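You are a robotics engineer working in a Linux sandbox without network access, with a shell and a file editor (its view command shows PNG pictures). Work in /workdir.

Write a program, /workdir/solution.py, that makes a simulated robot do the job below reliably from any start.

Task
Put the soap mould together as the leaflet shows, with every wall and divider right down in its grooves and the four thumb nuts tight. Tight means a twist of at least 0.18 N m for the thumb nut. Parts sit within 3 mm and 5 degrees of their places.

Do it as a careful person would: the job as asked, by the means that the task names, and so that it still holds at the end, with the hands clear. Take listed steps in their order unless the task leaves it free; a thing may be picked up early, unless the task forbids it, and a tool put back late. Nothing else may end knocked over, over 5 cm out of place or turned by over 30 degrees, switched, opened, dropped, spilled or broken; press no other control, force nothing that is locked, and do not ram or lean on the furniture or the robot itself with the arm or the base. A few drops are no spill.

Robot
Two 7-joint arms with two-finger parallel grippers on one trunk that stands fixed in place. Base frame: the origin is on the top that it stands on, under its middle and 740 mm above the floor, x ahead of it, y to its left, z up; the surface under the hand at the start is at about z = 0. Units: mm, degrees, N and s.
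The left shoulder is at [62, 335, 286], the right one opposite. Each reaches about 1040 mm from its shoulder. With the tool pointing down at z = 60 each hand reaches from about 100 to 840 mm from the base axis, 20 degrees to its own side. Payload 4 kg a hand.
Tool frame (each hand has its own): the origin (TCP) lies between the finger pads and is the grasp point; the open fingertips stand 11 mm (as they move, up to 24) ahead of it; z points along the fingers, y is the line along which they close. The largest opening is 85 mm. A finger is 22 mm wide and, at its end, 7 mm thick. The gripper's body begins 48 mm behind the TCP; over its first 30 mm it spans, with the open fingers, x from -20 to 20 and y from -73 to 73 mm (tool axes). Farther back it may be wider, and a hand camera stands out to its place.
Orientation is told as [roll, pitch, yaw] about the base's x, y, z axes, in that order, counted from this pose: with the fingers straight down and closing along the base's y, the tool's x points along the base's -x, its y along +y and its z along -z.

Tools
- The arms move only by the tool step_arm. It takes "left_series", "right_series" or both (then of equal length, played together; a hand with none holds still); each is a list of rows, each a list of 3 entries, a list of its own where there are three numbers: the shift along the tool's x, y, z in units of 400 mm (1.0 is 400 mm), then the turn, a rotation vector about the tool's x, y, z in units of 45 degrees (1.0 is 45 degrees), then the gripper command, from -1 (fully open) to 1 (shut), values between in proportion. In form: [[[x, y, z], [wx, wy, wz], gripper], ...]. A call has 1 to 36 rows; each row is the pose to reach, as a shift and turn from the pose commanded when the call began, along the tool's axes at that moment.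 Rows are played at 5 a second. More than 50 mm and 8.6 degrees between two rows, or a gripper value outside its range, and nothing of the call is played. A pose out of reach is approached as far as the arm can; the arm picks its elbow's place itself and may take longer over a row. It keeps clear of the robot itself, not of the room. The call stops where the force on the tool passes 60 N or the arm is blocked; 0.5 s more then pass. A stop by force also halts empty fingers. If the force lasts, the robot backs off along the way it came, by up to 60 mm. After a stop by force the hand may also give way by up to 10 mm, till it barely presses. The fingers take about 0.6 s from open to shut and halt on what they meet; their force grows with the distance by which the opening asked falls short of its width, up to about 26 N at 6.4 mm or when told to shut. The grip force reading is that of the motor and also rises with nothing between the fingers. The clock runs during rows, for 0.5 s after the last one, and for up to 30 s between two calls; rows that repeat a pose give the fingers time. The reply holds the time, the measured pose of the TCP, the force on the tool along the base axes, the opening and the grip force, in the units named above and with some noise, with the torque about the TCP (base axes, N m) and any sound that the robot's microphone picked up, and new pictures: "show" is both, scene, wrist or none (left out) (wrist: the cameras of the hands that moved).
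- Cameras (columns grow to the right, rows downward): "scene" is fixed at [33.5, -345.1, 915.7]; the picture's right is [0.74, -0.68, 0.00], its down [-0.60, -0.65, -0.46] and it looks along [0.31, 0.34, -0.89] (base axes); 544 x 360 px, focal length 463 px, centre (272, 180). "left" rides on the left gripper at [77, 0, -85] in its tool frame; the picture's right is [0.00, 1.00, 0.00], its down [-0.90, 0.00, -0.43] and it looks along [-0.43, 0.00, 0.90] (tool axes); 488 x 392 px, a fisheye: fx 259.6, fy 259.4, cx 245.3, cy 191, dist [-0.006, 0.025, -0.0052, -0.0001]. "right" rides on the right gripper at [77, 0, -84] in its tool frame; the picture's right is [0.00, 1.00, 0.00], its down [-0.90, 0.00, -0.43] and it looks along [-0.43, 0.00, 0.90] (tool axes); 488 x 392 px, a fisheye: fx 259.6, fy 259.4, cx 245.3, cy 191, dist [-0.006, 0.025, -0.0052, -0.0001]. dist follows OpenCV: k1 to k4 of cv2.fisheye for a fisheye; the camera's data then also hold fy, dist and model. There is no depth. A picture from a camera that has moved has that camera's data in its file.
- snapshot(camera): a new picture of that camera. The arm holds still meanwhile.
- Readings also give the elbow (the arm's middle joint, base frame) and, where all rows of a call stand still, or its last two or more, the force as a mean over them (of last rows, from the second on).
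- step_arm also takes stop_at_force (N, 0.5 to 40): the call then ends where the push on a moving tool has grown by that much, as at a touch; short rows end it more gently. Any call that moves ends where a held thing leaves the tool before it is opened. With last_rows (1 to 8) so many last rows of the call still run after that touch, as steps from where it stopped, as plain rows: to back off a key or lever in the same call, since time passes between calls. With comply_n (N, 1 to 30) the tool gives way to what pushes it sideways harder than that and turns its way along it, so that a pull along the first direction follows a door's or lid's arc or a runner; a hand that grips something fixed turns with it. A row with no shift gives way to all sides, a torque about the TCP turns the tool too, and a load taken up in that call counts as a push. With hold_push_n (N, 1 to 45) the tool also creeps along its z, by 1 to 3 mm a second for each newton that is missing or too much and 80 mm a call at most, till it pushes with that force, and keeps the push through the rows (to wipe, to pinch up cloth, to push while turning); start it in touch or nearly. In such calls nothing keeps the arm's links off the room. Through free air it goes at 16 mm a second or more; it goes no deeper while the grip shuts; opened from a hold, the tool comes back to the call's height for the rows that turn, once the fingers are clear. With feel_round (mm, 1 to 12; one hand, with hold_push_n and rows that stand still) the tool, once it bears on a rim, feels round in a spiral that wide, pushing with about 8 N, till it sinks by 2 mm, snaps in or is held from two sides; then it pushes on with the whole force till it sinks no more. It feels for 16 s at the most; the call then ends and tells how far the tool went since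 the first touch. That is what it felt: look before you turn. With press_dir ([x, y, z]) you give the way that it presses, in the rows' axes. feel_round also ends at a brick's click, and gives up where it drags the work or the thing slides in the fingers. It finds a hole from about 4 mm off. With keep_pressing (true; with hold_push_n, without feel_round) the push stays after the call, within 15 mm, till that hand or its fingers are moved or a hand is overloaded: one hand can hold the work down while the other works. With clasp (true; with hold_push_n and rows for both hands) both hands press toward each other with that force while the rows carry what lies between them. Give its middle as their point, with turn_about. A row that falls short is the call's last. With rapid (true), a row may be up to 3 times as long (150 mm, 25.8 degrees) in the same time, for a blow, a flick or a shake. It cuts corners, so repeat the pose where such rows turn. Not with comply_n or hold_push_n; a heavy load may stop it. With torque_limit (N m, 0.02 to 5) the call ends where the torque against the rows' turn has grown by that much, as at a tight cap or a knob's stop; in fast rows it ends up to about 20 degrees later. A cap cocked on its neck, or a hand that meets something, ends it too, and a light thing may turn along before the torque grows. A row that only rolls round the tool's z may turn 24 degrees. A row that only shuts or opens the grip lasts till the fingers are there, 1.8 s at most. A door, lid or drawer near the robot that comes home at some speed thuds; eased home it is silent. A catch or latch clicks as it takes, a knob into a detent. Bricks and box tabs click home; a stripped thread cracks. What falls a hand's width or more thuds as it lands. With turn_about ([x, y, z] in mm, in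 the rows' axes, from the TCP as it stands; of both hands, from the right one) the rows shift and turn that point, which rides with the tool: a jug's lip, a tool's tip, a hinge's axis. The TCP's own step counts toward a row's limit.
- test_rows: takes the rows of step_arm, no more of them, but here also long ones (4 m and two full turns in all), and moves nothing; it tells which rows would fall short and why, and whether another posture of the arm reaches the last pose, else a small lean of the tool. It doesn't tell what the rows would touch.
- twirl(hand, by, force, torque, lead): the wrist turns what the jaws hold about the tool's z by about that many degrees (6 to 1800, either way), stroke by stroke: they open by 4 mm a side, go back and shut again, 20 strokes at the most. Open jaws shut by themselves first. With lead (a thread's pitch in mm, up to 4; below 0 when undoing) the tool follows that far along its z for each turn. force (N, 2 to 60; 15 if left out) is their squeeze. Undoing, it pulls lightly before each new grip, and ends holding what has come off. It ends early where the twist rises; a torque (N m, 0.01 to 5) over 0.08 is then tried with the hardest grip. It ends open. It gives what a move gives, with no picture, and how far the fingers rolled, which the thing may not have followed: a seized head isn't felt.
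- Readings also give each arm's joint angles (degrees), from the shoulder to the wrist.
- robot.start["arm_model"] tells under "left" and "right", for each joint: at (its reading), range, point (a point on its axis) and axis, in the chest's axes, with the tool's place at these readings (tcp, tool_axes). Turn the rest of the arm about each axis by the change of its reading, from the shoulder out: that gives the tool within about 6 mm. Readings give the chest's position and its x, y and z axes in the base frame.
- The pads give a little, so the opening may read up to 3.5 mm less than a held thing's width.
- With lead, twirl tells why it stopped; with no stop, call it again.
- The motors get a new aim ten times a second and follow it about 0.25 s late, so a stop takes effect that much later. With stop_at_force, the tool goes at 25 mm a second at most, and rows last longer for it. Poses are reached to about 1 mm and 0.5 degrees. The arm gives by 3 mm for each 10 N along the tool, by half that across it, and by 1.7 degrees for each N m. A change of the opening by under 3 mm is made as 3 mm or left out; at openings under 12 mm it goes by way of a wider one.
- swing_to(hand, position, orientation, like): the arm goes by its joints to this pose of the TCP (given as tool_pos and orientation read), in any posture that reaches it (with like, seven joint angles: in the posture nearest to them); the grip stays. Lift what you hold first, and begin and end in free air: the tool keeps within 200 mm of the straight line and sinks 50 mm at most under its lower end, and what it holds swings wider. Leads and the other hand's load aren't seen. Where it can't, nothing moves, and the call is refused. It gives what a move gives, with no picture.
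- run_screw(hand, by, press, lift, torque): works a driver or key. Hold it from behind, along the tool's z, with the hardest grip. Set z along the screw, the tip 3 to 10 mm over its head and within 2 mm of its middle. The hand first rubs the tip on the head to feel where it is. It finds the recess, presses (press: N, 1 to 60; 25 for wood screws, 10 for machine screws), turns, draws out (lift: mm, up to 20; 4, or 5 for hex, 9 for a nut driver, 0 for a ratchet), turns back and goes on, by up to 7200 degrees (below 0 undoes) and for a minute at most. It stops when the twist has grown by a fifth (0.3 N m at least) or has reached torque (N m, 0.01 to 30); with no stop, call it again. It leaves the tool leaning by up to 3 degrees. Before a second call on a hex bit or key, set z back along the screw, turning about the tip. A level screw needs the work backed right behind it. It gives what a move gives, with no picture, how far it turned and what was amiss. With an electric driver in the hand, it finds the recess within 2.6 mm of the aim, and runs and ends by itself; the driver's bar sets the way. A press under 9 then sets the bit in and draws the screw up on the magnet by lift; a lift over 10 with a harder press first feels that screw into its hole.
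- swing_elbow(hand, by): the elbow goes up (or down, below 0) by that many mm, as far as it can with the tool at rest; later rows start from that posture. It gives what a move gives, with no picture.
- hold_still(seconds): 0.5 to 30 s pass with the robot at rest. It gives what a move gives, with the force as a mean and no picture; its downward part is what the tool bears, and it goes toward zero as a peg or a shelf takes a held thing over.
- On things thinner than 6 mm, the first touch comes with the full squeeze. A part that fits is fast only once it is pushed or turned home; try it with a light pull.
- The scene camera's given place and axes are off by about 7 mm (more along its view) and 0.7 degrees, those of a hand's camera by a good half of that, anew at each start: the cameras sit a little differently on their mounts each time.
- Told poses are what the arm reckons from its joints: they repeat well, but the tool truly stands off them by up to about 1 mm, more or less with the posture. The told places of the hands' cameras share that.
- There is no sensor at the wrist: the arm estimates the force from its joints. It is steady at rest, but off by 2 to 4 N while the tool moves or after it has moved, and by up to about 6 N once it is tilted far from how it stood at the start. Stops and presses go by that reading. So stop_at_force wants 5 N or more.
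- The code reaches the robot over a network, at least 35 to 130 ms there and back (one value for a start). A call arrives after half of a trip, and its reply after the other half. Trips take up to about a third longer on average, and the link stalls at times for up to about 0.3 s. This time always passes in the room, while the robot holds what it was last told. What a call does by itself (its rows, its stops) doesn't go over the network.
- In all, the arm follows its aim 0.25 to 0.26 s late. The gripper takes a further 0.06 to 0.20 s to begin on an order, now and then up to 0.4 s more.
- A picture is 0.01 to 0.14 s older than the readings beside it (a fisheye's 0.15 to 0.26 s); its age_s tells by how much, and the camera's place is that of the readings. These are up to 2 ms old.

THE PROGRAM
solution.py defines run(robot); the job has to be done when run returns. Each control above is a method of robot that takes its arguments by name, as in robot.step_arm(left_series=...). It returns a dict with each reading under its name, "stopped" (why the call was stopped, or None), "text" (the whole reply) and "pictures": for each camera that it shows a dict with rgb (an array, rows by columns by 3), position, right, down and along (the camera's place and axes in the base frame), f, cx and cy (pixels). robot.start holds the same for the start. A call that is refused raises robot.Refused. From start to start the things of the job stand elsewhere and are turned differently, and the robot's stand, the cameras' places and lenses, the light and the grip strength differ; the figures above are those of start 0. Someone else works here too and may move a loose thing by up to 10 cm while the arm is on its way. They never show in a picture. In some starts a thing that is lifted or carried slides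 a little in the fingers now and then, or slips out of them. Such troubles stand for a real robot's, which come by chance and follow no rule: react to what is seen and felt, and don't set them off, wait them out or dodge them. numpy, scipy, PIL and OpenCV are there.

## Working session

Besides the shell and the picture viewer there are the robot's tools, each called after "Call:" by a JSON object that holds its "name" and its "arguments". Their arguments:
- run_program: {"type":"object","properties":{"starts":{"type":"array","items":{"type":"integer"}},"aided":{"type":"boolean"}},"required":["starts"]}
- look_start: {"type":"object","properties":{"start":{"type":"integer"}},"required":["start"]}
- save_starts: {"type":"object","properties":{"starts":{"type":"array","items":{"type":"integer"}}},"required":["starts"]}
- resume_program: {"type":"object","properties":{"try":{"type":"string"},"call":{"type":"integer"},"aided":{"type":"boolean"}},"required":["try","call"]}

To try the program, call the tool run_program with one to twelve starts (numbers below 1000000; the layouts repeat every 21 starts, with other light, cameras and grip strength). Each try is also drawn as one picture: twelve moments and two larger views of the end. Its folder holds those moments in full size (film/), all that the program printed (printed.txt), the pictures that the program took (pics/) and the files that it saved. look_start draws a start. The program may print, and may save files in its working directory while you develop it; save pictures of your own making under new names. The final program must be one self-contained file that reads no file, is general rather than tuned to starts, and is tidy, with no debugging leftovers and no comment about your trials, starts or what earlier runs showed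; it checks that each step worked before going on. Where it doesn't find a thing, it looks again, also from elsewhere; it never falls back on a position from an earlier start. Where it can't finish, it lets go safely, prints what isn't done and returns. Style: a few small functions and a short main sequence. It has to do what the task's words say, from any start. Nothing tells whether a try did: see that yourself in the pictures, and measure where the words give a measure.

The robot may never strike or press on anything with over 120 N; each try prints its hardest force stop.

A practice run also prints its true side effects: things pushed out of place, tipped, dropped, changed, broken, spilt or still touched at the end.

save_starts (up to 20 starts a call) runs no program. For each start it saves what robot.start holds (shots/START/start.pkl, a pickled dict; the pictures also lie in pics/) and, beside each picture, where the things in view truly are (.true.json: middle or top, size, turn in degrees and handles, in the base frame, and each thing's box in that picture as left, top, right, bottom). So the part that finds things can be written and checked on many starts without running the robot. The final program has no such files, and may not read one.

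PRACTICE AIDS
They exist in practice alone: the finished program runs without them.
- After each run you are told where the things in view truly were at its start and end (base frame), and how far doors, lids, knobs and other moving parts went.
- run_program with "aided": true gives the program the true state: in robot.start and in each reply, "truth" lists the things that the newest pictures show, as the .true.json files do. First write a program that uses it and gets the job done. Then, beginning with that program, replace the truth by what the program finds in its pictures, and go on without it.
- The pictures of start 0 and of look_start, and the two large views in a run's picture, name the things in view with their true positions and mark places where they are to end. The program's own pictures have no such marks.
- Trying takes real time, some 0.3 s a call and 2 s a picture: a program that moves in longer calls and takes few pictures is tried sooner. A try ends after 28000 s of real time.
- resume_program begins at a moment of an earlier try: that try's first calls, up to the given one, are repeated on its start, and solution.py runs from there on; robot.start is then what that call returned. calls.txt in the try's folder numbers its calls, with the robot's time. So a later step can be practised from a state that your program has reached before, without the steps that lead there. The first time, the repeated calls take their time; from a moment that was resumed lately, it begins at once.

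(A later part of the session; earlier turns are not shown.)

```bash
cd /workdir && cat src/f_plan.py
```

```text
# ---------------------------------------------------------------- choosing grips and places

def nut_grip(pitch=0, bite=8):
    """A grip on the head. One that is upside down lies so low that leaning fingers can take it only with their corners."""
    shift = -10 * np.sin(np.radians(pitch)) * (abs(pitch) > 110)
    return at(z=2.5) @ turned(y=pitch) @ DOWN @ at(x=shift, z=bite - fingertips(27))


def plate_grips(shape, side):
    """Grips from the top (side 0), by the edges or from below. Those from the top are best in the middle."""
    width, height = shape.size[1:] if side % 180 == 0 else shape.size[:0:-1]
    deepest = min(32, height - 0.8)
    shifts = [x for x in range(-68, 69, 17) if abs(x) < shape.size[0] / 2 - 12]
    for flip, shift, pitch, share in product((0, 180)[:3 - len(shape.twins)], shifts, (0, 8, -8, 16, -16, 28, -28), (1, 0.7)):
        tips = turned(x=side) @ turned(z=flip) @ at(x=shift, z=height / 2 - share * deepest) @ turned(y=pitch) @ DOWN
        yield tips @ at(z=-fingertips(width)), width, abs(abs(shift) - 51 * bool(side)) / 6 + abs(pitch) / 5 + 10 * (1 - share) + abs(side) / 3


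def grips(shape):
    """Ways to hold the shape: the tool's poses in its axes, the widths between the fingers, and how poor each way is."""
    if shape is NUT:
        ways = [(nut_grip(pitch, bite), 27, abs(pitch) / 6 + (8 - bite) / 2) for pitch, bite in product(range(-180, 180, 15), (8, 5, 2.5))]
    else:
        ways = [way for side in (0, 90, -90, 180) for way in plate_grips(shape, side)]
    return map(np.array, zip(*ways))


def crowding(poses, widths, solids, costs):
    """Adds to the costs where a hand comes near the solids. They become infinite where it would touch."""
    costs, widths = np.array(costs), np.broadcast_to(widths, poses.shape[:-2])
    for width in np.unique(widths):
        i, boxes = (widths == width) & np.isfinite(costs), gripper(width, ROOM).boxes
        margin = clearance(boxes, poses[i] @ at(z=-6), solids)
        costs[i] += np.where(clearance(boxes, poses[i], solids) > 0.3, np.maximum(6 - margin, 0) ** 2 / 6, np.inf)
    return costs


def effort(hand, poses):
    """The cost of getting to each pose, and of being there."""
    return hand.strain(poses) + distance(poses, hand.pose) / 150 + abs(hand.roll(poses) - hand.roll(hand.pose)) / 90


def best_in_reach(bench, hands, poses, costs, back=0):
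    """The cheapest hand and pose that can be reached. After setbacks chance has a say, so that other ways get tried."""
    whims = np.random.default_rng(bench.setbacks).normal(size=(len(hands), 4, 4)) * [2, 2, 2, 0.05]
    costs = costs + np.sin(np.tensordot(whims, poses, ([1, 2], [-2, -1]))) * max(bench.setbacks - 1, 0) / 2
    for _ in range(40):
        h, *i = best = np.unravel_index(costs.argmin(), costs.shape)
        if np.isinf(costs[best]):
            break
        hand, pose = hands[h], poses[best[1:]]
        bench.other(hand).park()
        if hand.can_reach(pose @ at(z=-back), pose):
            return hand, *i
        costs[h] += 5 * np.exp(-norm(hand.wrist(poses) - hand.wrist(pose), axis=-1) / 80 - abs(hand.roll(poses) - hand.roll(pose)) / 90)
        costs[best] = np.inf
    return None


def placing(bench, hand, part, slots, holds, widths):
    """The poses that the part may take in the mould, and for each of them and each grip the cost of putting it there."""
    seats = combined(slots, part.shape.twins).reshape(-1, 4, 4)
    poses = combined(bench.mould.pose @ seats, holds)
    costs = np.where(tilt(poses @ DOWN) < 31, hand.strain(poses) + abs(hand.roll(poses)) / 100, np.inf)
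    return seats, crowding(poses, widths, bench.solids(part), costs)


def rest_stances(shape):
    """The ways in which a part can be set down, and how poor each is. A nut that leans a little rights itself."""
    tilts, drops = np.array([*product((0, 15, -15, 90, -90, 100, -100), (1, 5))] if shape is NUT else [*product((0, 90, -90, 180), [1])]).T
    stances = [turned(y=a) if shape is NUT else turned(x=a) for a in tilts]
    return np.array([at(z=drop - shape.lowest(T)) @ T for T, drop in zip(stances, drops)]), abs(tilts) / 5 + 2 * (drops - 1)


def rated_grips(bench, hand, part, slots):
    """The grips, at a high cost if this hand cannot put the part in place with them, and more if it cannot even stand it up."""
    holds, widths, flaws = grips(part.shape)
    stances, awkward = rest_stances(part.shape)
    resting = combined(stances, holds)
    resting = crowding(resting, widths, [TABLE], np.where(tilt(resting @ DOWN) < 55, awkward[:, None], np.inf)).min(0).clip(0, 30)
    return holds, widths, flaws + np.minimum(placing(bench, hand, part, slots, holds, widths)[1].min(0), 30 + resting)


def choose_pick(bench, part, slots):
    """The hand, the grip and the width for picking the part up, if any fingers get round it."""
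    costs = []
    for hand in bench.hands:
        holds, widths, flaws = rated_grips(bench, hand, part, slots)
        poses = combined(part.pose @ part.shape.twins, holds)
        costs.append(crowding(poses, widths, bench.solids(part), np.where(tilt(poses @ DOWN) < 55, flaws + effort(hand, poses), np.inf)))
    if not (best := best_in_reach(bench, bench.hands, poses, costs, HOVER)):
        return None
    hand, twin, i = best
    part.pose = part.pose @ part.shape.twins[twin]
    return hand, holds[i], widths[i]


def pushes(shape, T):
    """Ways to push a part with the shut fingers: their pose beside it, the level shift, and how poor each way is."""
    for side in range(0, 360, 90):
        face = at(*T[:2, 3], shape.lowest(T), side + np.degrees(np.arctan2(T[1, 0], T[0, 0])))
        depth, width, height = abs(inv(face) @ T)[:3, :3] @ shape.size
        for across, share, yaw, length in product((0, 0.3, -0.3), (0, 0.4), range(0, 360, 90), (35, 70, 105)):
            start = face @ at(-depth / 2 - 16, across * width, max(1.5, share * height) + fingertips(0), yaw) @ DOWN
            yield start, np.r_[face[:3, 0] * length, 0, 0, 0], 15 * abs(across) + length / 15 + 2 * (yaw % 180 == 0)


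def choose_push(bench, part):
    """The hand, its pose beside the part, and the shift that keeps the part on the board and gives some stretch of it most room."""
    (shape, T), solids = part, bench.solids(part)
    starts, shifts, costs = map(np.array, zip(*pushes(shape, T)))
    others = [thing for thing in solids if thing not in (TABLE, bench.board)]
    for shift in (twist(share * shifts) for share in (0, 0.3, 0.6, 1)):
        costs = crowding(shift @ starts, 0, solids, costs - clearance(shape.boxes[:1], shift @ T, others).clip(-5, 0))
    stretch = np.outer((-1, 1), (12, *shape.size[1:] / 2))[None]
    room = np.max([clearance(stretch, twist(shifts) @ T @ at(x=end * (shape.size[0] / 2 - 14)), others) for end in (-1, 0, 1)], 0)
    beyond = (abs(apply(inv(bench.board.pose), T[:3, 3] + shifts[:, :3])) - bench.board.shape.size / 2)[:, :2].max(1)
    costs += (beyond + 15).clip(0) / 3 - room.clip(0, 25)
    if not (best := best_in_reach(bench, bench.hands, starts, [costs + effort(hand, starts) for hand in bench.hands], HOVER)):
        part.lost = True
        raise Mishap(f"no hand can get at the {shape.name}")
    return best[0], starts[best[1]], twist(shifts[best[1]])


def choose_seat(bench, hand, slots):
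    """The pose in the mould that the held part is to take, if the hand can put it into any of the slots."""
    seats, costs = placing(bench, hand, hand.part, slots, [hand.grip], hand.opening)
    poses = bench.mould.pose @ seats @ hand.grip
    best = best_in_reach(bench, [hand], poses, [costs[:, 0] + effort(hand, poses)])
    return best and seats[best[1]]


def choose_spot(bench, hand):
    """A tool pose that sets the held part down on a free part of the board."""
    shape, (x, y, _) = hand.part.shape, bench.board.shape.size / 2 - 25
    stances, flaws = rest_stances(shape)
    spots = raised(bench.board.pose, BOARD_Z) @ twist(RANDOM.uniform(-1, 1, (2500, 6)) * [x, y, 0, 0, 0, 180])
    others = [thing for thing in bench.solids(hand.part) if thing not in (TABLE, bench.board)]
    spots = spots[clearance(shape.boxes[:1], spots, others) > 30][:250]
    regrips = combined(spots, twist([untwist(T) / np.repeat([1, 2], 3) for T in stances]) @ DOWN @ at(z=-25))
    access = [crowding(T, shape.size[1], others, either.strain(T)) for either in bench.hands for T in (regrips, regrips @ turned(z=180))]
    poses = combined(spots, stances @ hand.grip)
    costs = crowding(poses, hand.opening, bench.solids(hand.part), flaws + effort(hand, poses) + 2 * np.min(access, 0).clip(0, 10))
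    if not (best := best_in_reach(bench, [hand], poses, [costs])):
        raise Mishap(f"there is no place to set the {shape.name} down")
    return poses[best[1:]]


def choose_meeting(bench, giver, slots):
    """The giver's pose, and the taker's grip and width, for passing the part over with the hands in a V."""
    taker, part = bench.other(giver), giver.part
    holds, widths, costs = rated_grips(bench, taker, part, slots)
    holds, (widths, costs) = combined(part.shape.twins, holds).reshape(-1, 4, 4), np.tile([widths, costs], len(part.shape.twins))
    apart = (holds @ at(z=-WRIST) - giver.grip @ at(z=-WRIST))[:, :3, 3]
    costs = np.where(abs(norm(apart, axis=1) - 400) < 120, costs, np.inf)
    costs = crowding(holds, widths, [(gripper(giver.opening, ROOM), giver.grip)], costs)
    chosen = np.argsort(costs)[:15]
    frames = np.tile(np.eye(4), (len(chosen), 1, 1))
    for frame, i in zip(frames, chosen):
        turn = Rotation.align_vectors([apart[i] * taker.sense, -holds[i, :3, 2] - giver.grip[:3, 2]], [(0, 1, 0), (0, 0, 1)])[0]
        frame[:3] = np.c_[turn.as_matrix(), (holds[i] + giver.grip)[:3, 3] / 2]
    places = [at(x, 0, 230, yaw) @ turned(x=roll) for x, yaw, roll in product((310, 380, 450), range(-40, 41, 20), (-15, 0, 15))]
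    poses = combined(places, inv(frames))
    costs = costs[chosen] + giver.strain(poses @ giver.grip) + taker.strain(poses @ holds[chosen])
    if not (best := best_in_reach(bench, [giver], poses @ giver.grip, [costs])):
        raise Mishap(f"the {part.shape.name} cannot be passed to the other hand")
    return poses[best[1:]] @ giver.grip, holds[chosen[best[2]]], widths[chosen[best[2]]]
```

```bash
cd /workdir && cat src/g_steps.py
```

```text
# ---------------------------------------------------------------- handling the parts

def inspect(bench, hand, pose):
    """Two pictures of what the tool would hold at this pose. The hand ends a little way back from there."""
    hover, other = pose @ at(z=-HOVER), bench.other(hand)
    above = raised(at(z=25) @ hover, 140)
    sides = above @ np.array([at(y=45), at(y=-45)])
    gaps = clearance(gripper(hand.width).boxes, sides, [(gripper(other.opening), other.pose)])
    hand.approach(sides[(hand.strain(sides).clip(0, 20) - gaps.clip(0, 50)).argmin()])
    aside = hand.look()
    hand.move(above, hover)
    return [aside, hand.look()]


def grasp(hand, part, grip, width):
    """Goes in from a little way back and shuts the fingers on the part."""
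    goal = part.pose @ grip
    hand.move(goal @ at(z=5 - HOVER))
    if hand.creep(goal, step=4, force=9) < 3:
        hand.open(0)
    if hand.width or abs(hand.opening - width) > (2.5 if width < 10 else 4):
        hand.open(width + ROOM)
        hand.move(goal @ at(z=-HOVER))
        raise Mishap(f"the fingers did not get round the {part.shape.name}")
    hand.part, hand.misses = part, 0
    hand.grip = grip @ twist(untwist(inv(goal) @ hand.pose) * [1, 0, 1, 0, 1, 0])


def push_clear(bench, part):
    """Pushes a part that no fingers get round to where there is more room."""
    hand, start, _ = choose_push(bench, part)
    relocate(bench, part, inspect(bench, hand, start))
    check_loose(bench, part)
    hand, start, shift = choose_push(bench, part)
    hand.width = 0
    hand.travel(at(z=30) @ start)
    if hand.creep(at(z=-4) @ start) < 8:
        hand.move(at(z=1.5) @ hand.aim)
        hand.creep(shift @ hand.aim, step=4, force=10)
        part.pose, part.fallen = at(*0.9 * (hand.pose - start)[:2, 3]) @ part.pose, True
    hand.lift(45)


def pick(bench, part, slots):
    """Looks at the part from close by, once more if another grip then suits better, and picks it up."""
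    seen_by = []
    for _ in range(5):
        if not (choice := choose_pick(bench, part, slots)):
            push_clear(bench, part)
            raise Mishap(f"the {part.shape.name} lay too close to something")
        hand, grip, width = choice
        hand.width, hover = width + ROOM, part.pose @ grip @ at(z=-HOVER)
        if seen_by[-2:] == [hand, hand]:
            hand.travel(hover)
        if seen_by[-1:] == [hand] and norm(untwist(inv(hand.pose) @ hover)) < 18:
            grasp(hand, part, grip, width)
            hand.lift(ENTRY[part.shape] / 2 + 10, step=8)
            hand.rise()
            return hand
        relocate(bench, part, inspect(bench, hand, part.pose @ grip))
        check_loose(bench, part)
        seen_by.append(hand)
    raise Mishap(f"the {part.shape.name} does not show clearly")


def set_down(bench, hand):
    """Stands the held part on the board: upright or, a nut that is held nearly upside down, on its side."""
    part, pose = hand.part, choose_spot(bench, hand)
    hand.travel(at(z=25) @ pose)
    hand.creep(at(z=-3) @ pose, force=6)
    hand.let_go()
    part.fallen = True
    hand.move(at(z=10) @ hand.aim @ at(z=-30))
    hand.rise()
    return part


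def hand_over(bench, giver, slots):
    """Passes the part to the other hand, which takes it in a better grip."""
    taker, part = bench.other(giver), giver.part
    meeting, grip, width = choose_meeting(bench, giver, slots)
    giver.travel(meeting)
    try:
        taker.width = width + ROOM + 6
        views = inspect(bench, taker, part.pose @ grip)
        giver.open(0)
        part.pose, quality = refine(part.shape, part.pose, views, [(gripper(giver.opening), giver.pose)], (3, 3, 3, 5, 3, 5))
        if quality < 0.45:
            raise Mishap(f"the {part.shape.name} does not show clearly")
        grasp(taker, part, grip, width)
        giver.let_go()
    finally:
        idle = taker if giver.part else giver
        idle.move(idle.aim @ at(z=-70))
        idle.park()
    return taker


def measure_grip(hand, view):
    """Measures how the part sits in the fingers, which centre it. A plate, seen edge on, hardly shows how deep it sits."""
    shape, before = hand.part.shape, view.tool @ inv(hand.grip)
    thick = shape not in DIVIDERS
    pose, quality = refine(shape, before, [view], [], (hand.misses * thick, 0.7, 4 * thick, 0, 2 * hand.misses * thick, 0.5) if shape is not NUT else (hand.misses, 1, 4, 1, 3, 0))
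    change = untwist(inv(before) @ pose)
    change[1:3] *= 0.3, shape is NUT or quality > 0.6 and (hand.misses > 0 or change[2] < -7)
    if quality > 0.5:
        hand.grip = inv(twist(change)) @ hand.grip


def lead_in(hand, home):
    """Dips one end of a plate into its groove, wiggles it to the groove's end and lowers the other end, which then has room."""
    length, _, height = hand.part.shape.size
    stages = [(-1.8, 0, 22, 1), (-1.8, 0, -5, 1), (-0.5, 1, -5, 1), (0.5, -1, -5, 1), (1.3, 0, -5, 1), (1.3, 0, -5, 0), (0, 0, -5, 0)]
    ways = []
    for end in (1, -1):
        corner, slope = at(end * length / 2, 0, -height / 2), end * np.degrees(14 / length)
        poses = [at(end * x, y, ENTRY[hand.part.shape] + z) @ corner @ turned(y=share * slope) @ inv(corner) for x, y, z, share in stages]
        ways.append(home @ poses @ hand.grip)
    start, dip, *slide = min(ways, key=lambda way: hand.strain(way[0]))
    hand.travel(start)
    short = hand.creep(dip)
    hand.creep(*at(z=short) @ slide, step=1, force=15)


def work_in(hand, goal):
    """Lowers the held part to the goal, feeling round for the way in where it catches. Tells how far above the goal it ends."""
    shape, heights = hand.part.shape, [np.inf, np.inf]
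    past_catches = 12 if shape in (*DIVIDERS, BAR) else 1.5
    for force in (7, 12):
        if heights[1] > 1.5:
            hand.creep(at(z=-6) @ goal, force=force)
            heights[1] = (hand.pose - goal)[2, 3]
    while past_catches < heights[-1] < heights[-2] - 1.5:
        hand.play([hand.aim] * 3, hold_push_n=8, feel_round=3 - (shape in DIVIDERS), press_dir=(-hand.pose[2, :3]).tolist())
        heights.append((hand.pose - goal)[2, 3])
    return heights[-1]


def put(bench, hand, seat):
    """Lines the held part up over its seat, lowers it into the grooves or onto the rods, and lets go."""
    def above(height):
        return at(z=height) @ bench.mould.pose @ seat @ hand.grip

    shape, entry = hand.part.shape, ENTRY[hand.part.shape]
    for floor in (CARRY_Z, 0):
        hand.travel(raised(above(entry + 25), floor))
        view = hand.look()
        follow_mould(bench, [view], bench.solids(bench.mould))
        measure_grip(hand, view)
    if shape in WALLS + DIVIDERS:
        lead_in(hand, bench.mould.pose @ seat)
    else:
        hand.travel(above(entry + 20))
    if work_in(hand, above(0)) > (4.5 if shape is NUT else 12):
        hand.misses += 1
        hand.move(above(entry + 20))
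        raise Mishap(f"the {shape.name} did not go in")
    hand.part.fallen = True
    hand.let_go()
    hand.lift(45)


def straighten(bench, hand, seat):
    """Shuts the fingers on a long wall that leans, which stands it upright, and pushes it down."""
    poses = bench.mould.pose @ seat @ np.array([at(x, 0, 26, yaw) @ DOWN for x, yaw in product((25, -25), (0, 180))])
    pose, hand.width = poses[effort(hand, poses).argmin()], 48
    hand.travel(at(z=45) @ pose)
    if hand.creep(pose, step=4, force=9) < 10:
        hand.open(0)
        hand.creep(at(z=-6) @ hand.aim, force=10)
        hand.let_go()
    hand.lift(45)


def misfit(bench, hand, part, seat):
    """How far the part is off its seat (shift and turn), as seen from above, once no long wall leans."""
    for _ in range(3):
        views = inspect(bench, hand, bench.mould.pose @ seat @ hand.grip)
        follow_mould(bench, views, [])
        if part.shape is NUT or (wall := leaning_wall(bench, views)) is None:
            break
        straighten(bench, hand, wall)
    else:
        raise Mishap("a long wall does not stay upright")
    home = bench.mould.pose @ seat
    spread = (1.5, 1, 4, 2, 2, 0) if part.shape is NUT else (1.5, 1, 4, 0, 150 / part.shape.size[0], 0.7)
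    part.pose, quality = refine(part.shape, np.array([home, at(z=(part.pose - home)[2, 3]) @ home]), views, bench.solids(part), spread)
    if quality < 0.4:
        part.lost = True
        raise Mishap(f"the {part.shape.name} is not in its place")
    return untwist(inv(home) @ part.pose)


def press_down(hand, part, home):
    """Pushes the part's ends down in turn with the shut fingers, and tells whether both are felt to be right down."""
    length, width, height = part.shape.size
    hand.open(0)
    ends, down = [(x, 0, height / 2) for x in (length / 3, -length / 3)], []
    for top, floor in 2 * sorted(zip(apply(part.pose, ends), apply(home, ends)[:, 2]), key=lambda end: -end[0][2]):
        if down[-2:] != [True, True]:
            pose = at(*top - apply(hand.aim, [0, 0, fingertips(0)])) @ hand.aim
            hand.move(raised(pose, hand.aim[2, 3]), at(z=10) @ pose)
            hand.creep(at(z=floor - top[2] - 6) @ pose, force=14)
            down.append(apply(hand.pose, [[x, 0, fingertips(0)] for x in (-11, 11)])[:, 2].min() < floor + 1.5)
            hand.move(at(z=25) @ pose)
    hand.width = width + ROOM
    return all(down[-2:])


def check_seated(bench, hand, part, seat):
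    """Makes sure that the part is in its place and right down, pressing it down if it does not look so."""
    felt_down = False
    for may_press in (True, False):
        off = misfit(bench, hand, part, seat)
        if np.hypot(off[0] / 1.5, off[1]) > 2.8 or abs(off[5]) > 3:
            raise Mishap(f"the {part.shape.name} is not in its place")
        if part.shape is NUT:
            if -7.5 < off[2] < 3.5:  # one that is upside down slides past the thread's start
                return
            break
        if felt_down or off[2] + abs(np.radians(off[4])) * part.shape.size[0] / 4 < 2:
            return
        felt_down = may_press and press_down(hand, part, bench.mould.pose @ seat)
    raise Mishap(f"the {part.shape.name} is not right down")


def install(bench, shape, slots):
    """Puts one part of this shape into one of the slots."""
    hand = next((hand for hand in bench.hands if hand.part), None) or pick(bench, seek(bench, shape), slots)
    for _ in range(4):
        if hand.misses < 2 and (seat := choose_seat(bench, hand, slots)) is not None:
            break
        stands = shape is NUT or shape not in DIVIDERS and tilt(hand.grip @ DOWN) < 45
        hand = pick(bench, set_down(bench, hand), slots) if stands else hand_over(bench, hand, slots)
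    else:
        raise Mishap(f"the {shape.name} is not held in a grip that suits")
    part = hand.part
    put(bench, hand, seat)
    check_seated(bench, hand, part, seat)
    part.seat = seat
    return part


def reach_nut(bench, nut):
    """Puts open fingers round a nut that is on its rod. Gives the hand, and how far the nut has gone down the thread."""
    for hand in filter(Hand.twisted, bench.hands):
        hand.park()
    poses = bench.mould.pose @ nut.seat @ NUT.twins @ nut_grip()
    costs = [crowding(poses, 27, bench.solids(nut), effort(hand, poses) + abs(hand.roll(poses)) / 60) for hand in bench.hands]
    if not (best := best_in_reach(bench, bench.hands, poses, costs)):
        raise Mishap("no hand can get at the rod")
    hand, i = best
    hand.width, hand.grip = 27 + ROOM, NUT.twins[i] @ nut_grip()
    depth = np.clip(-misfit(bench, hand, nut, nut.seat)[2], 0, THREAD)
    if hand.creep(at(z=-depth) @ bench.mould.pose @ nut.seat @ hand.grip, step=4, force=9) > 3:
        raise Mishap("the fingers did not get round the thumb nut")
    return hand, depth


def twirl(hand, angle, torque=TORQUE):
    """Turns the nut clockwise and the open hand back. Tells how far it went, and whether the nut resisted with that torque."""
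    start = hand.aim
    stopped = hand.read(hand.robot.twirl(hand=hand.side, by=angle, lead=PITCH, torque=torque))
    rolled, back = hand.reply["fingers rolled"], at(*(hand.pose - start)[:3, 3]) @ start
    if hand.opening < 30 or norm((hand.pose - start)[:2, 3]) > 4 or hand.twisted():
        hand.width = hand.opening
        raise Mishap(f"the {hand.side} hand did not stay on the thumb nut")
    hand.unwind()
    hand.move(back)
    return rolled, "torque asked for" in str(stopped)


def start_nut(bench, shape, slots):
    """Puts a nut on a rod and runs it down to just short of the bar, which one nut alone would lever up."""
    nut = next((part for part in bench.parts if part.seat is not None and not part.lost), None) or install(bench, shape, slots)
    hand, depth = reach_nut(bench, nut)
    left = 360 * (THREAD - 1 - depth * (depth > 2.5)) / PITCH
    for _ in range(6):
        if left > 90:
            rolled, tight = twirl(hand, min(left, 600))
            left = 0 if tight else left - rolled
    hand.lift(45)
    if misfit(bench, hand, nut, nut.seat)[2] > 4 - THREAD:
        raise Mishap("the thumb nut has not gone down its thread")
    return nut


def tighten(bench, nut):
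    """Turns a nut until it has twice resisted with the torque asked, and checks that it is down on the bar."""
    hand, _ = reach_nut(bench, nut)
    torque = max(TORQUE - 0.03 * bench.setbacks, 0.21)  # weak fingers slip before they reach the full torque
    resisted = (twirl(hand, 600, torque)[1] for _ in range(6))
    tight = any(resisted) and any(resisted)
    hand.lift(45)
    if misfit(bench, hand, nut, nut.seat)[2] > 3.5 - THREAD or not tight:
        raise Mishap("the thumb nut is not tight")


# ---------------------------------------------------------------- the job

class Unfinished(Exception):
    """A step failed too often."""


def persist(bench, step, *arguments, tries=12):
    """Does a step, and after a mishap does it again."""
    for bench.setbacks in range(tries):
        try:
            for hand in bench.hands:
                hand.rise(CARRY_Z * bool(bench.setbacks))
            return step(bench, *arguments)
        except (Mishap, ValueError, bench.hands[0].robot.Refused) as trouble:  # ValueError: pictures with nothing to go by
            print("Setback:", trouble)
    raise Unfinished


def clear_hands(bench):
    for hand in bench.hands:
        if hand.part:
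            set_down(bench, hand)
    for hand in bench.hands:
        hand.park()


def assemble(bench, left):
    """Works through the leaflet's steps, striking off what is done."""
    for shape, slots in left.items():
        while slots:
            part = persist(bench, start_nut if shape is NUT else install, shape, slots)
            bench.parts.remove(part)
            slots[:] = [slot for slot in slots if distance(slot, part.seat) > 20]
            if shape is NUT:
                bench.nuts.append(part)
            else:
                bench.mould.shape.take_in(shape, part.seat)
    for nut in reversed(bench.nuts):
        persist(bench, tighten, nut)
        bench.tightened += 1


def run(robot):
    bench, left = Bench(robot), {shape: list(slots) for shape, slots in STEPS}
    try:
        persist(bench, take_stock)
        assemble(bench, left)
        print("The mould is together and its nuts are tight.")
    except Unfinished:
        missing = [f"{len(slots)} x {shape.name}" for shape, slots in left.items() if slots]
        print("Not done. Still to fit:", ", ".join(missing) or "nothing", "- nuts still to tighten:", len(RODS) - bench.tightened)
    with suppress(Unfinished):
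        persist(bench, clear_hands, tries=4)
```

```bash
cd /workdir && cat /tmp/over.py; echo ------; cat dev/bench.py; echo -----; cat dev/dropall.py; echo -----; cat dev/log.py; sed -n 55,66p src/c_vision.py
```

```text
OPT=dict(kv.split('=') for kv in os.environ.get('O','').split(',') if kv)
o=lambda k,d: float(OPT.get(k,d))
def depths_(self, solids, plain=False):
    grid = np.stack(np.meshgrid(np.arange(1.5, self.rgb.shape[1], 4), np.arange(1.5, self.rgb.shape[0], 4)), -1)
    rays=self.rays(grid)
    depth=self.cast(rays.reshape(-1, 3), solids).reshape(grid.shape[:2])
    if plain:
        depth=np.where(abs(cv2.Laplacian(rays[...,2]*depth.clip(0,2000),-1))>o('lap',3),0,depth)
    return depth
View.depths=depths_

def tumbled(shape, count=int(o('n',30000))):
    leaning, reach = RANDOM.random(count) < 0.6, 400 / shape.size[0]
    roll = RANDOM.choice([0, 90, -90, 180], count) + leaning * RANDOM.uniform(-45, 45, count)
    steep = np.degrees(np.arcsin(min(1, 120 / shape.size[0])))
    pitch = np.choose(RANDOM.choice(3, count, p=[.25,.65,.1]), [0, RANDOM.uniform(-steep, steep, count), 90 * (shape.size[0] < 150)]) * leaning * (shape is not NUT)
    stances = twist(np.outer(pitch, np.eye(6)[4])) @ twist(np.outer(roll, np.eye(6)[3]))
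    floors = [0, BOARD_Z, BOARD_Z, BOARD_Z, 20, RIM_Z, RIM_Z, 50, 71]
    stances[:, 2, 3] = RANDOM.choice(floors, count) - shape.lowest(stances)
    return stances, np.array([shape.size[0] / 12 + 2, 4, 4, 12, reach, reach])

def afloat(shape, poses, solids):
    half = np.array([[(0, -0.5, -0.5), (0.5, 0.5, 0.5)]]) * shape.size
    gaps=[np.array([clearance(half, at(z=-sink) @ poses @ turn, solids) for sink in (0,10)]) for turn in (np.eye(4), turned(z=180))]
    return sum(g[1] > np.minimum(g[0],0) - 2 for g in gaps)

def search(shape, views, solids, stances, spread, near, count=1, seeds=()):
    def possible(poses, depth):
        new = [(shape, T) for T, _ in found]
        return near(poses) & (clearance(shape.boxes[:1], poses, solids + new) > -depth) & (clearance(np.zeros((1, 2, 3)), poses, alike + new) > 4)
    def without(parts):
        return [np.where(cv2.erode(view.depths(parts), None) > 1e6, depth, 0) for view, depth in zip(views, depths)]
    fallen=spread[2]>0
    alike = [(shape, T @ slot) for solid, T in solids for member, slot in solid.members if member is shape]
    found, depths = [], [view.depths(solids, o('plain',2)==1 and fallen and shape in WALLS) for view in views]
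    if o('plain',2)==2 and shape in WALLS and fallen:
        back=[solids[1],(Shape('liner',boxes=solids[2].shape.boxes[1:2]),solids[2].pose)]
        depths=[d*cv2.erode(np.uint8(v.depths(back)<d+.5),np.ones((int(o('er',2)),)*2)) for v,d in zip(views,[d.clip(0,5000) for d in depths])]
    depths = without(alike)
    slides = [at(x=share * shape.size[0]) for share in np.linspace(-0.5, 0.5, 81)]
    poses = np.concatenate([guesses(shape, view, depth, part) for view, depth, part in zip(views, depths, np.array_split(stances, len(views)))])
    poses = np.array([*seeds, *poses[near(poses)]]).reshape(-1, 4, 4)
    poses = poses[np.argsort(-likeness(shape, poses, views, depths, 4, 40))[:int(o('top',1600)) * count]]
    while len(found) < count and len(poses := poses[possible(poses, 6)]):
        if fallen and o('sup',.2):
            poses=poses[np.argsort(afloat(shape,poses,solids)==2,kind='stable')]
        best, scores = climb(shape, np.array([*seeds, *distinct(shape, poses, int(o('k',40)) if fallen else 12)]), views, depths, spread, 6)
        if fallen:
            best=best[np.argsort(o('sup',.2)*afloat(shape,best,solids)+~possible(best,6)-scores)[:12]]
        best, _ = best_of(shape, combined(best, slides), views, depths, 2.5)
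        best, scores = climb(shape, best, views, depths, np.r_[4, spread[1:]], 10)
        scores -= ~possible(best, 3) + fallen*o('sup',.2)*afloat(shape,best,solids)
        found.append((best[scores.argmax()], scores.max()))
        depths = without([(shape, found[-1][0])])
    return found
import inspect as _i
_s=open('/workdir/src/c_vision.py').read(); _s=_s[_s.index('def likeness'):_s.index('def best_of')]
exec(_s.replace("return total / (seen + 0.1 * len(edges))","return (total - o('c',0.1) * len(edges)) / (seen + o('prior',1) * len(edges))"))
------
"""bench.py [indices]: find_again on the logged drops."""
import os; os.environ['OMP_NUM_THREADS']=os.environ['OPENBLAS_NUM_THREADS']='1'
exec(open('/workdir/dev/rep.py').read())
cv2.setNumThreads(1)
from multiprocessing import Pool
CASES=pickle.load(open('/workdir/dev/dropcases.pkl','rb'))
def case(i):
    c=CASES[i]; r=Run.__new__(Run); k=len(c['ns']); r.views=dict(zip(c['ns'],c['log'][:k])); r.calls=dict(zip(c['ns'],c['log'][k:]))
    b=r.bench(c['ns'][-1]); b.parts=[p for p in b.parts if not p.lost]
    return c,b,[r.view(n) for n in c['ns']],KIND[c['shape']]
def one(a):
    global RANDOM
    i,seed=a; RANDOM=np.random.default_rng(seed)
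    c,b,vs,shape=case(i); t=time.process_time()
    T,s=FIND(b,shape,vs)
    e=norm(T[:3,3]-c['truth']['centre'])
    return i,e,s,T,time.process_time()-t
def FIND(b,shape,vs):
    return max([f for st in (standing(shape),tumbled(shape)) for f in search(shape,vs,b.solids(),*st,b.covers)]+[(np.eye(4),-9)],key=lambda f:f[1])
if os.path.exists('/tmp/over.py'): exec(open('/tmp/over.py').read())
if __name__=='__main__':
    idx=[int(a) for a in sys.argv[2:]] or range(len(CASES)); seeds=int(sys.argv[1])
    with Pool(2) as p: res=p.map(one,[(i,s) for i in idx for s in range(seeds)],1)
    for i in idx:
        rs=[r for r in res if r[0]==i]; c=CASES[i]
        print(i,c['run'][-3:],c['shape'],c['truth']['centre'],c['truth']['tilt'],'|',*['%s%.0f(%.2f)'%('' if r[1]<12 else '!!',r[1],r[2])+('' if r[1]<12 else str(show(r[3]).round().astype(int))) for r in rs])
    print('good',sum(r[1]<12 and r[2]>.1 for r in res),'false',sum(r[1]>=12 and r[2]>.1 for r in res),'of',len(res),'cpu %.1f'%np.mean([r[4] for r in res]))
-----
DROP = np.random.default_rng(int(time.time() * 1000) % 100000)
DROPPED = set()
_put3 = put
def put(bench, hand, seat):
    key = (len(bench.mould.shape.members))
    if key not in DROPPED:
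        DROPPED.add(key)
        if DROP.random() < 0.55:
            goal = raised(at(z=ENTRY[hand.part.shape] + 25) @ bench.mould.pose @ seat @ hand.grip, CARRY_Z)
            way = hand.path([goal], 15)
            f = DROP.uniform(0.05, 0.95)
            hand.move(way[int(f * len(way))])
            part = hand.part; hand.let_go(); hand.robot.hold_still(seconds=1); part.lost = True
            say('FORCED DROP', part.shape.name, '%.2f' % f, show(part.pose)); print('drop', part.shape.name, '%.2f' % f)
            raise Mishap('dropped')
    return _put3(bench, hand, seat)
_assemble = assemble
def assemble(b, left):
    _assemble(b, {s: v for s, v in left.items() if s is not NUT})
_print = print
def print(*a, **k):
    if a and a[0] == 'Setback:' : return
    _print(*a, **k)
-----
# ================================================================ development wrapper
import pickle, time, resource, os, traceback
np.set_printoptions(suppress=True, linewidth=250, precision=1)
KIND = {s.name: s for s in (LONG_WALL, END_WALL, LONG_DIVIDER, SHORT_DIVIDER, BAR, NUT)}
class D: calls = 0; t = 0; truth = []; diag = None; log = None; bench = None; depth = 0; tag = ''
def say(*a):
    print('%4d %6.1f ' % (D.calls, D.t) + '  ' * D.depth, *a, file=D.diag, flush=True)
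def show(T): return np.r_[T[:3, 3], heading(T), tilt(T)].round(1)
def true_near(shape, T):
    c = [t for t in D.truth if t['name'] == (shape.name if shape.name != 'base' else 'mould base')]
    if not c: return 'no truth'
    t = min(c, key=lambda t: norm(np.array(t['centre']) - T[:3, 3]))
    yaw = t.get('yaw', 0) + (90 if t['name'] in ('clamp bar', 'mould base') else 0)
    return 'TRUE d=%s dyaw %.0f tilt %s' % (np.array(t['centre']) - T[:3, 3] - [0, 0, 26 * (shape.name == 'base')], (yaw - heading(T) + 90) % 180 - 90 if shape is not NUT else 0, t.get('tilt'))
def state(b):
    n = lambda t: (t.shape.name, t.pose, t.fallen, t.lost)
    return dict(board=b.board and (b.board.shape.size, b.board.pose), mould=b.mould.pose, mboxes=b.mould.shape.boxes, medges=b.mould.shape.edges, mcolours=b.mould.shape.colours, members=[(m.name, T) for m, T in b.mould.shape.members[1:]],
                stands=[(t.shape.boxes, t.pose) for t in b.stands], parts=[n(t) for t in b.parts],
                hands=[dict(mount=h.mount, bound=h.bound, board_tint=h.board_tint, camera=h.camera, width=h.width, grip=h.grip, misses=h.misses, part=b.parts.index(h.part) if h.part in b.parts else None) for h in b.hands])
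def restore(b, s):
    half = s['board'][0] / 2
    b.board = Thing(Shape('board', 2 * half, BLUE, [(-half, half)]), s['board'][1])
    b.mould.pose, b.mould.shape.boxes, b.mould.shape.edges, b.mould.shape.colours = s['mould'], s['mboxes'], s['medges'], s['mcolours']
    b.mould.shape.members[1:] = [(KIND[n], T) for n, T in s.get('members', [])]
    b.stands = [Thing(Shape('stand', boxes=x), T) for x, T in s['stands']]
    b.parts = [Thing(KIND[n], T, f) for n, T, f, l in s['parts']]
    for p, q in zip(b.parts, s['parts']): p.lost = q[3]
    for h, d in zip(b.hands, s['hands']):
        h.__dict__.update(d); h.part = None if d['part'] is None else b.parts[d['part']]
class Proxy:
    def __init__(s, r): s.r, s.start, s.Refused = r, r.start, r.Refused
    def __getattr__(s, name):
        def f(**k):
            D.calls += 1
            try: rep = getattr(s.r, name)(**k)
            except s.Refused as e: say('REFUSED', name, e); raise
            D.t = rep.get('t', D.t)
            if rep.get('pictures') and 'truth' in rep: D.truth = rep['truth']
            opts = {a: b for a, b in k.items() if 'series' not in a}
            pickle.dump(dict(kind='call', n=D.calls, name=name, args=k, reply={a: b for a, b in rep.items() if a not in ('pictures', 'arm_model')}), D.log); D.log.flush()
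            side = k.get('hand') or ('left' if 'left_series' in k else 'right')
            if name == 'test_rows':
                if 'every row' not in rep['text']: say('test_rows', side, rep['text'][:130])
            elif rep.get('stopped') or name != 'step_arm' or 'hold_push_n' in k:
                say(name, side, opts, 'pos', rep[side + '_tool_pos'], 'F', rep[side + '_ft_force'], 'M', rep[side + '_moment'], 'w', rep[side + '_width'], '|', rep.get('stopped'), '|', [l for l in rep['text'].split('\n') if not l.startswith(('left_', 'right_', 't:', 'chest', 'stopped'))])
            elif rep.get('sound') or 'sound' in rep['text'] or 'heard' in rep['text']: say('SOUND', [l for l in rep['text'].split('\n') if not l.startswith(('left_', 'right_', 't:', 'chest'))])
            return rep
        return f
_look = Hand.look
def look(s):
    v = _look(s); v.n = D.calls
    pic = dict(v.data); pic['rgb'] = cv2.imencode('.png', v.rgb)[1]
    pickle.dump(dict(kind='view', n=D.calls, side=s.side, pic=pic, opening=s.opening, truth=D.truth, tag=D.tag, state=state(D.bench)), D.log)
    return v
Hand.look = look
def wrap(name, before=None, after=None):
    f = globals()[name]
    def g(*a, **k):
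        if before: say(name, *before(*a, **k))
        tag, D.tag = D.tag, name if before else D.tag
        D.depth += bool(before); c = time.process_time()
        try: r = f(*a, **k)
        except Mishap as e:
            if not getattr(e, 'told', 0): say('MISHAP in', name, e); e.told = 1
            raise
        finally: D.depth -= bool(before); D.tag = tag
        c = time.process_time() - c
        if after: say('->', name, *after(r, *a, **k), *(['cpu %.1f' % c] if c > 1.5 else []))
        return r
    globals()[name] = g
vs = lambda views: [getattr(v, 'n', 0) for v in views]
wrap('take_stock', lambda b: [], lambda r, b: ['board', b.board.shape.size, show(b.board.pose), 'mounts', *[untwist(h.mount) for h in b.hands], 'rss', resource.getrusage(0).ru_maxrss // 1024])
wrap('search', None, lambda r, shape, views, *a, **k: [shape.name, vs(views)[:2], *['%s %.2f' % (show(T), s) for T, s in r]])
wrap('refine', None, lambda r, shape, T, views, *a: [shape.name, vs(views), 'q %.2f' % r[1], 'moved', untwist(inv(T.reshape(-1, 4, 4)[0]) @ r[0]), true_near(shape, r[0])])
wrap('calibrate', lambda b, h: [h.side], lambda r, b, h: [show(b.mould.pose), true_near(*b.mould)])
_fm = follow_mould
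def follow_mould(b, views, solids):
    before = b.mould.pose; _fm(b, views, solids)
    say('mould', vs(views), 'q %.2f' % fit(b.mould.shape, b.mould.pose, views, np.zeros(6), solids, [1.5])[1], 'moved', untwist(inv(before) @ b.mould.pose)[[0, 1, 5]], true_near(*b.mould))
wrap('follow_mould')
wrap('relocate', None, lambda r, b, p, views: [show(p.pose), true_near(*p), *(['notches %.0f other %.0f' % (marks_seen(*p, views, b.solids(p)), marks_seen(p.shape, p.pose @ turned(x=180), views, b.solids(p)))] if p.shape in WALLS or p.fallen and p.shape in DIVIDERS else [])])
wrap('seek', None, None)
wrap('survey', lambda b: [])
wrap('look_around', lambda b, t: [t.shape.name, show(t.pose)])
wrap('choose_push', None, lambda r, b, p: [r[0].side, show(r[1] @ DOWN), r[2][:2, 3]])
wrap('choose_pick', None, lambda r, b, p, sl: ['none'] if r is None else [r[0].side, 'grip', untwist(r[1] @ DOWN), 'roll %.0f tilt %.0f' % (r[0].roll(p.pose @ r[1]), tilt(p.pose @ r[1] @ DOWN))])
wrap('grasp', None, lambda r, h, p, g, w: ['width', h.opening, 'off', untwist(inv(g) @ h.grip)])
wrap('pick', lambda b, p, s: [p.shape.name, show(p.pose), 'fallen' * p.fallen])
wrap('set_down', lambda b, h: [h.side], lambda r, b, h: [show(r.pose)])
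wrap('hand_over', lambda b, h, s: [h.side])
wrap('put', lambda b, h, seat: [h.side, show(seat), 'roll %.0f' % h.roll(b.mould.pose @ seat @ h.grip)])
_let = Hand.let_go
def let_go(s):
    if s.part: say('let go at', show(inv(D.bench.mould.pose) @ s.part.pose), 'F', s.reply[s.side + '_ft_force'], 'w', s.opening)
    _let(s)
Hand.let_go = let_go
wrap('misfit', lambda b, h, p, s: [], lambda r, *a: [r])
wrap('press_down', lambda h, p, home: [], lambda r, *a: [r])
wrap('straighten', lambda b, h, seat: [show(seat), true_near(LONG_WALL, b.mould.pose @ seat)])
wrap('work_in', None, lambda r, *a: ['%.1f' % r])
wrap('start_nut', lambda b, n, s: [len(s)])
wrap('tighten', lambda b, n: [show(n.seat)])
wrap('install', lambda b, shape, slots: [shape.name, len(slots), 'setbacks', b.setbacks])
_install = install
def install(b, shape, slots):
    pickle.dump(dict(kind='check', n=D.calls, state=state(b), shape=shape.name, slots=list(slots)), D.log); D.log.flush()
    return _install(b, shape, slots)
_Bench = Bench.__init__
def init(s, r): _Bench(s, r); D.bench = s
Bench.__init__ = init
_run = run
def run(robot):
    D.diag, D.log = open('diag.txt', 'w'), open('log.pkl', 'wb')
    try: _run(Proxy(robot))
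    except Exception: say(traceback.format_exc()); print(traceback.format_exc()[-300:])
    say('END cpu %.0f rss %d' % (time.process_time(), resource.getrusage(0).ru_maxrss // 1024))
        return np.stack([r - g, g - b, g], -1)

    @cached_property
    def colours(self):
        """For each colour, how well each pixel has it (0 to 255). In glare, pixels may be redder than they look."""
        tints = self.tints() - self.hand.board_tint
        glare = (self.rgb > 243) * np.float32([0.25, 0.3, 0.3])
        misses = [(np.maximum(low - tints - glare, tints - high) / [0.05, 0.06, 0.2]).max(-1) for low, high in COLOURS]
        misses[BRASS] = np.minimum(misses[BRASS], np.maximum(misses[SHINE], 0.25))
        return np.uint8(255 * np.clip(1 - np.array(misses[:SHINE]), 0, 1))

    @cached_property
```

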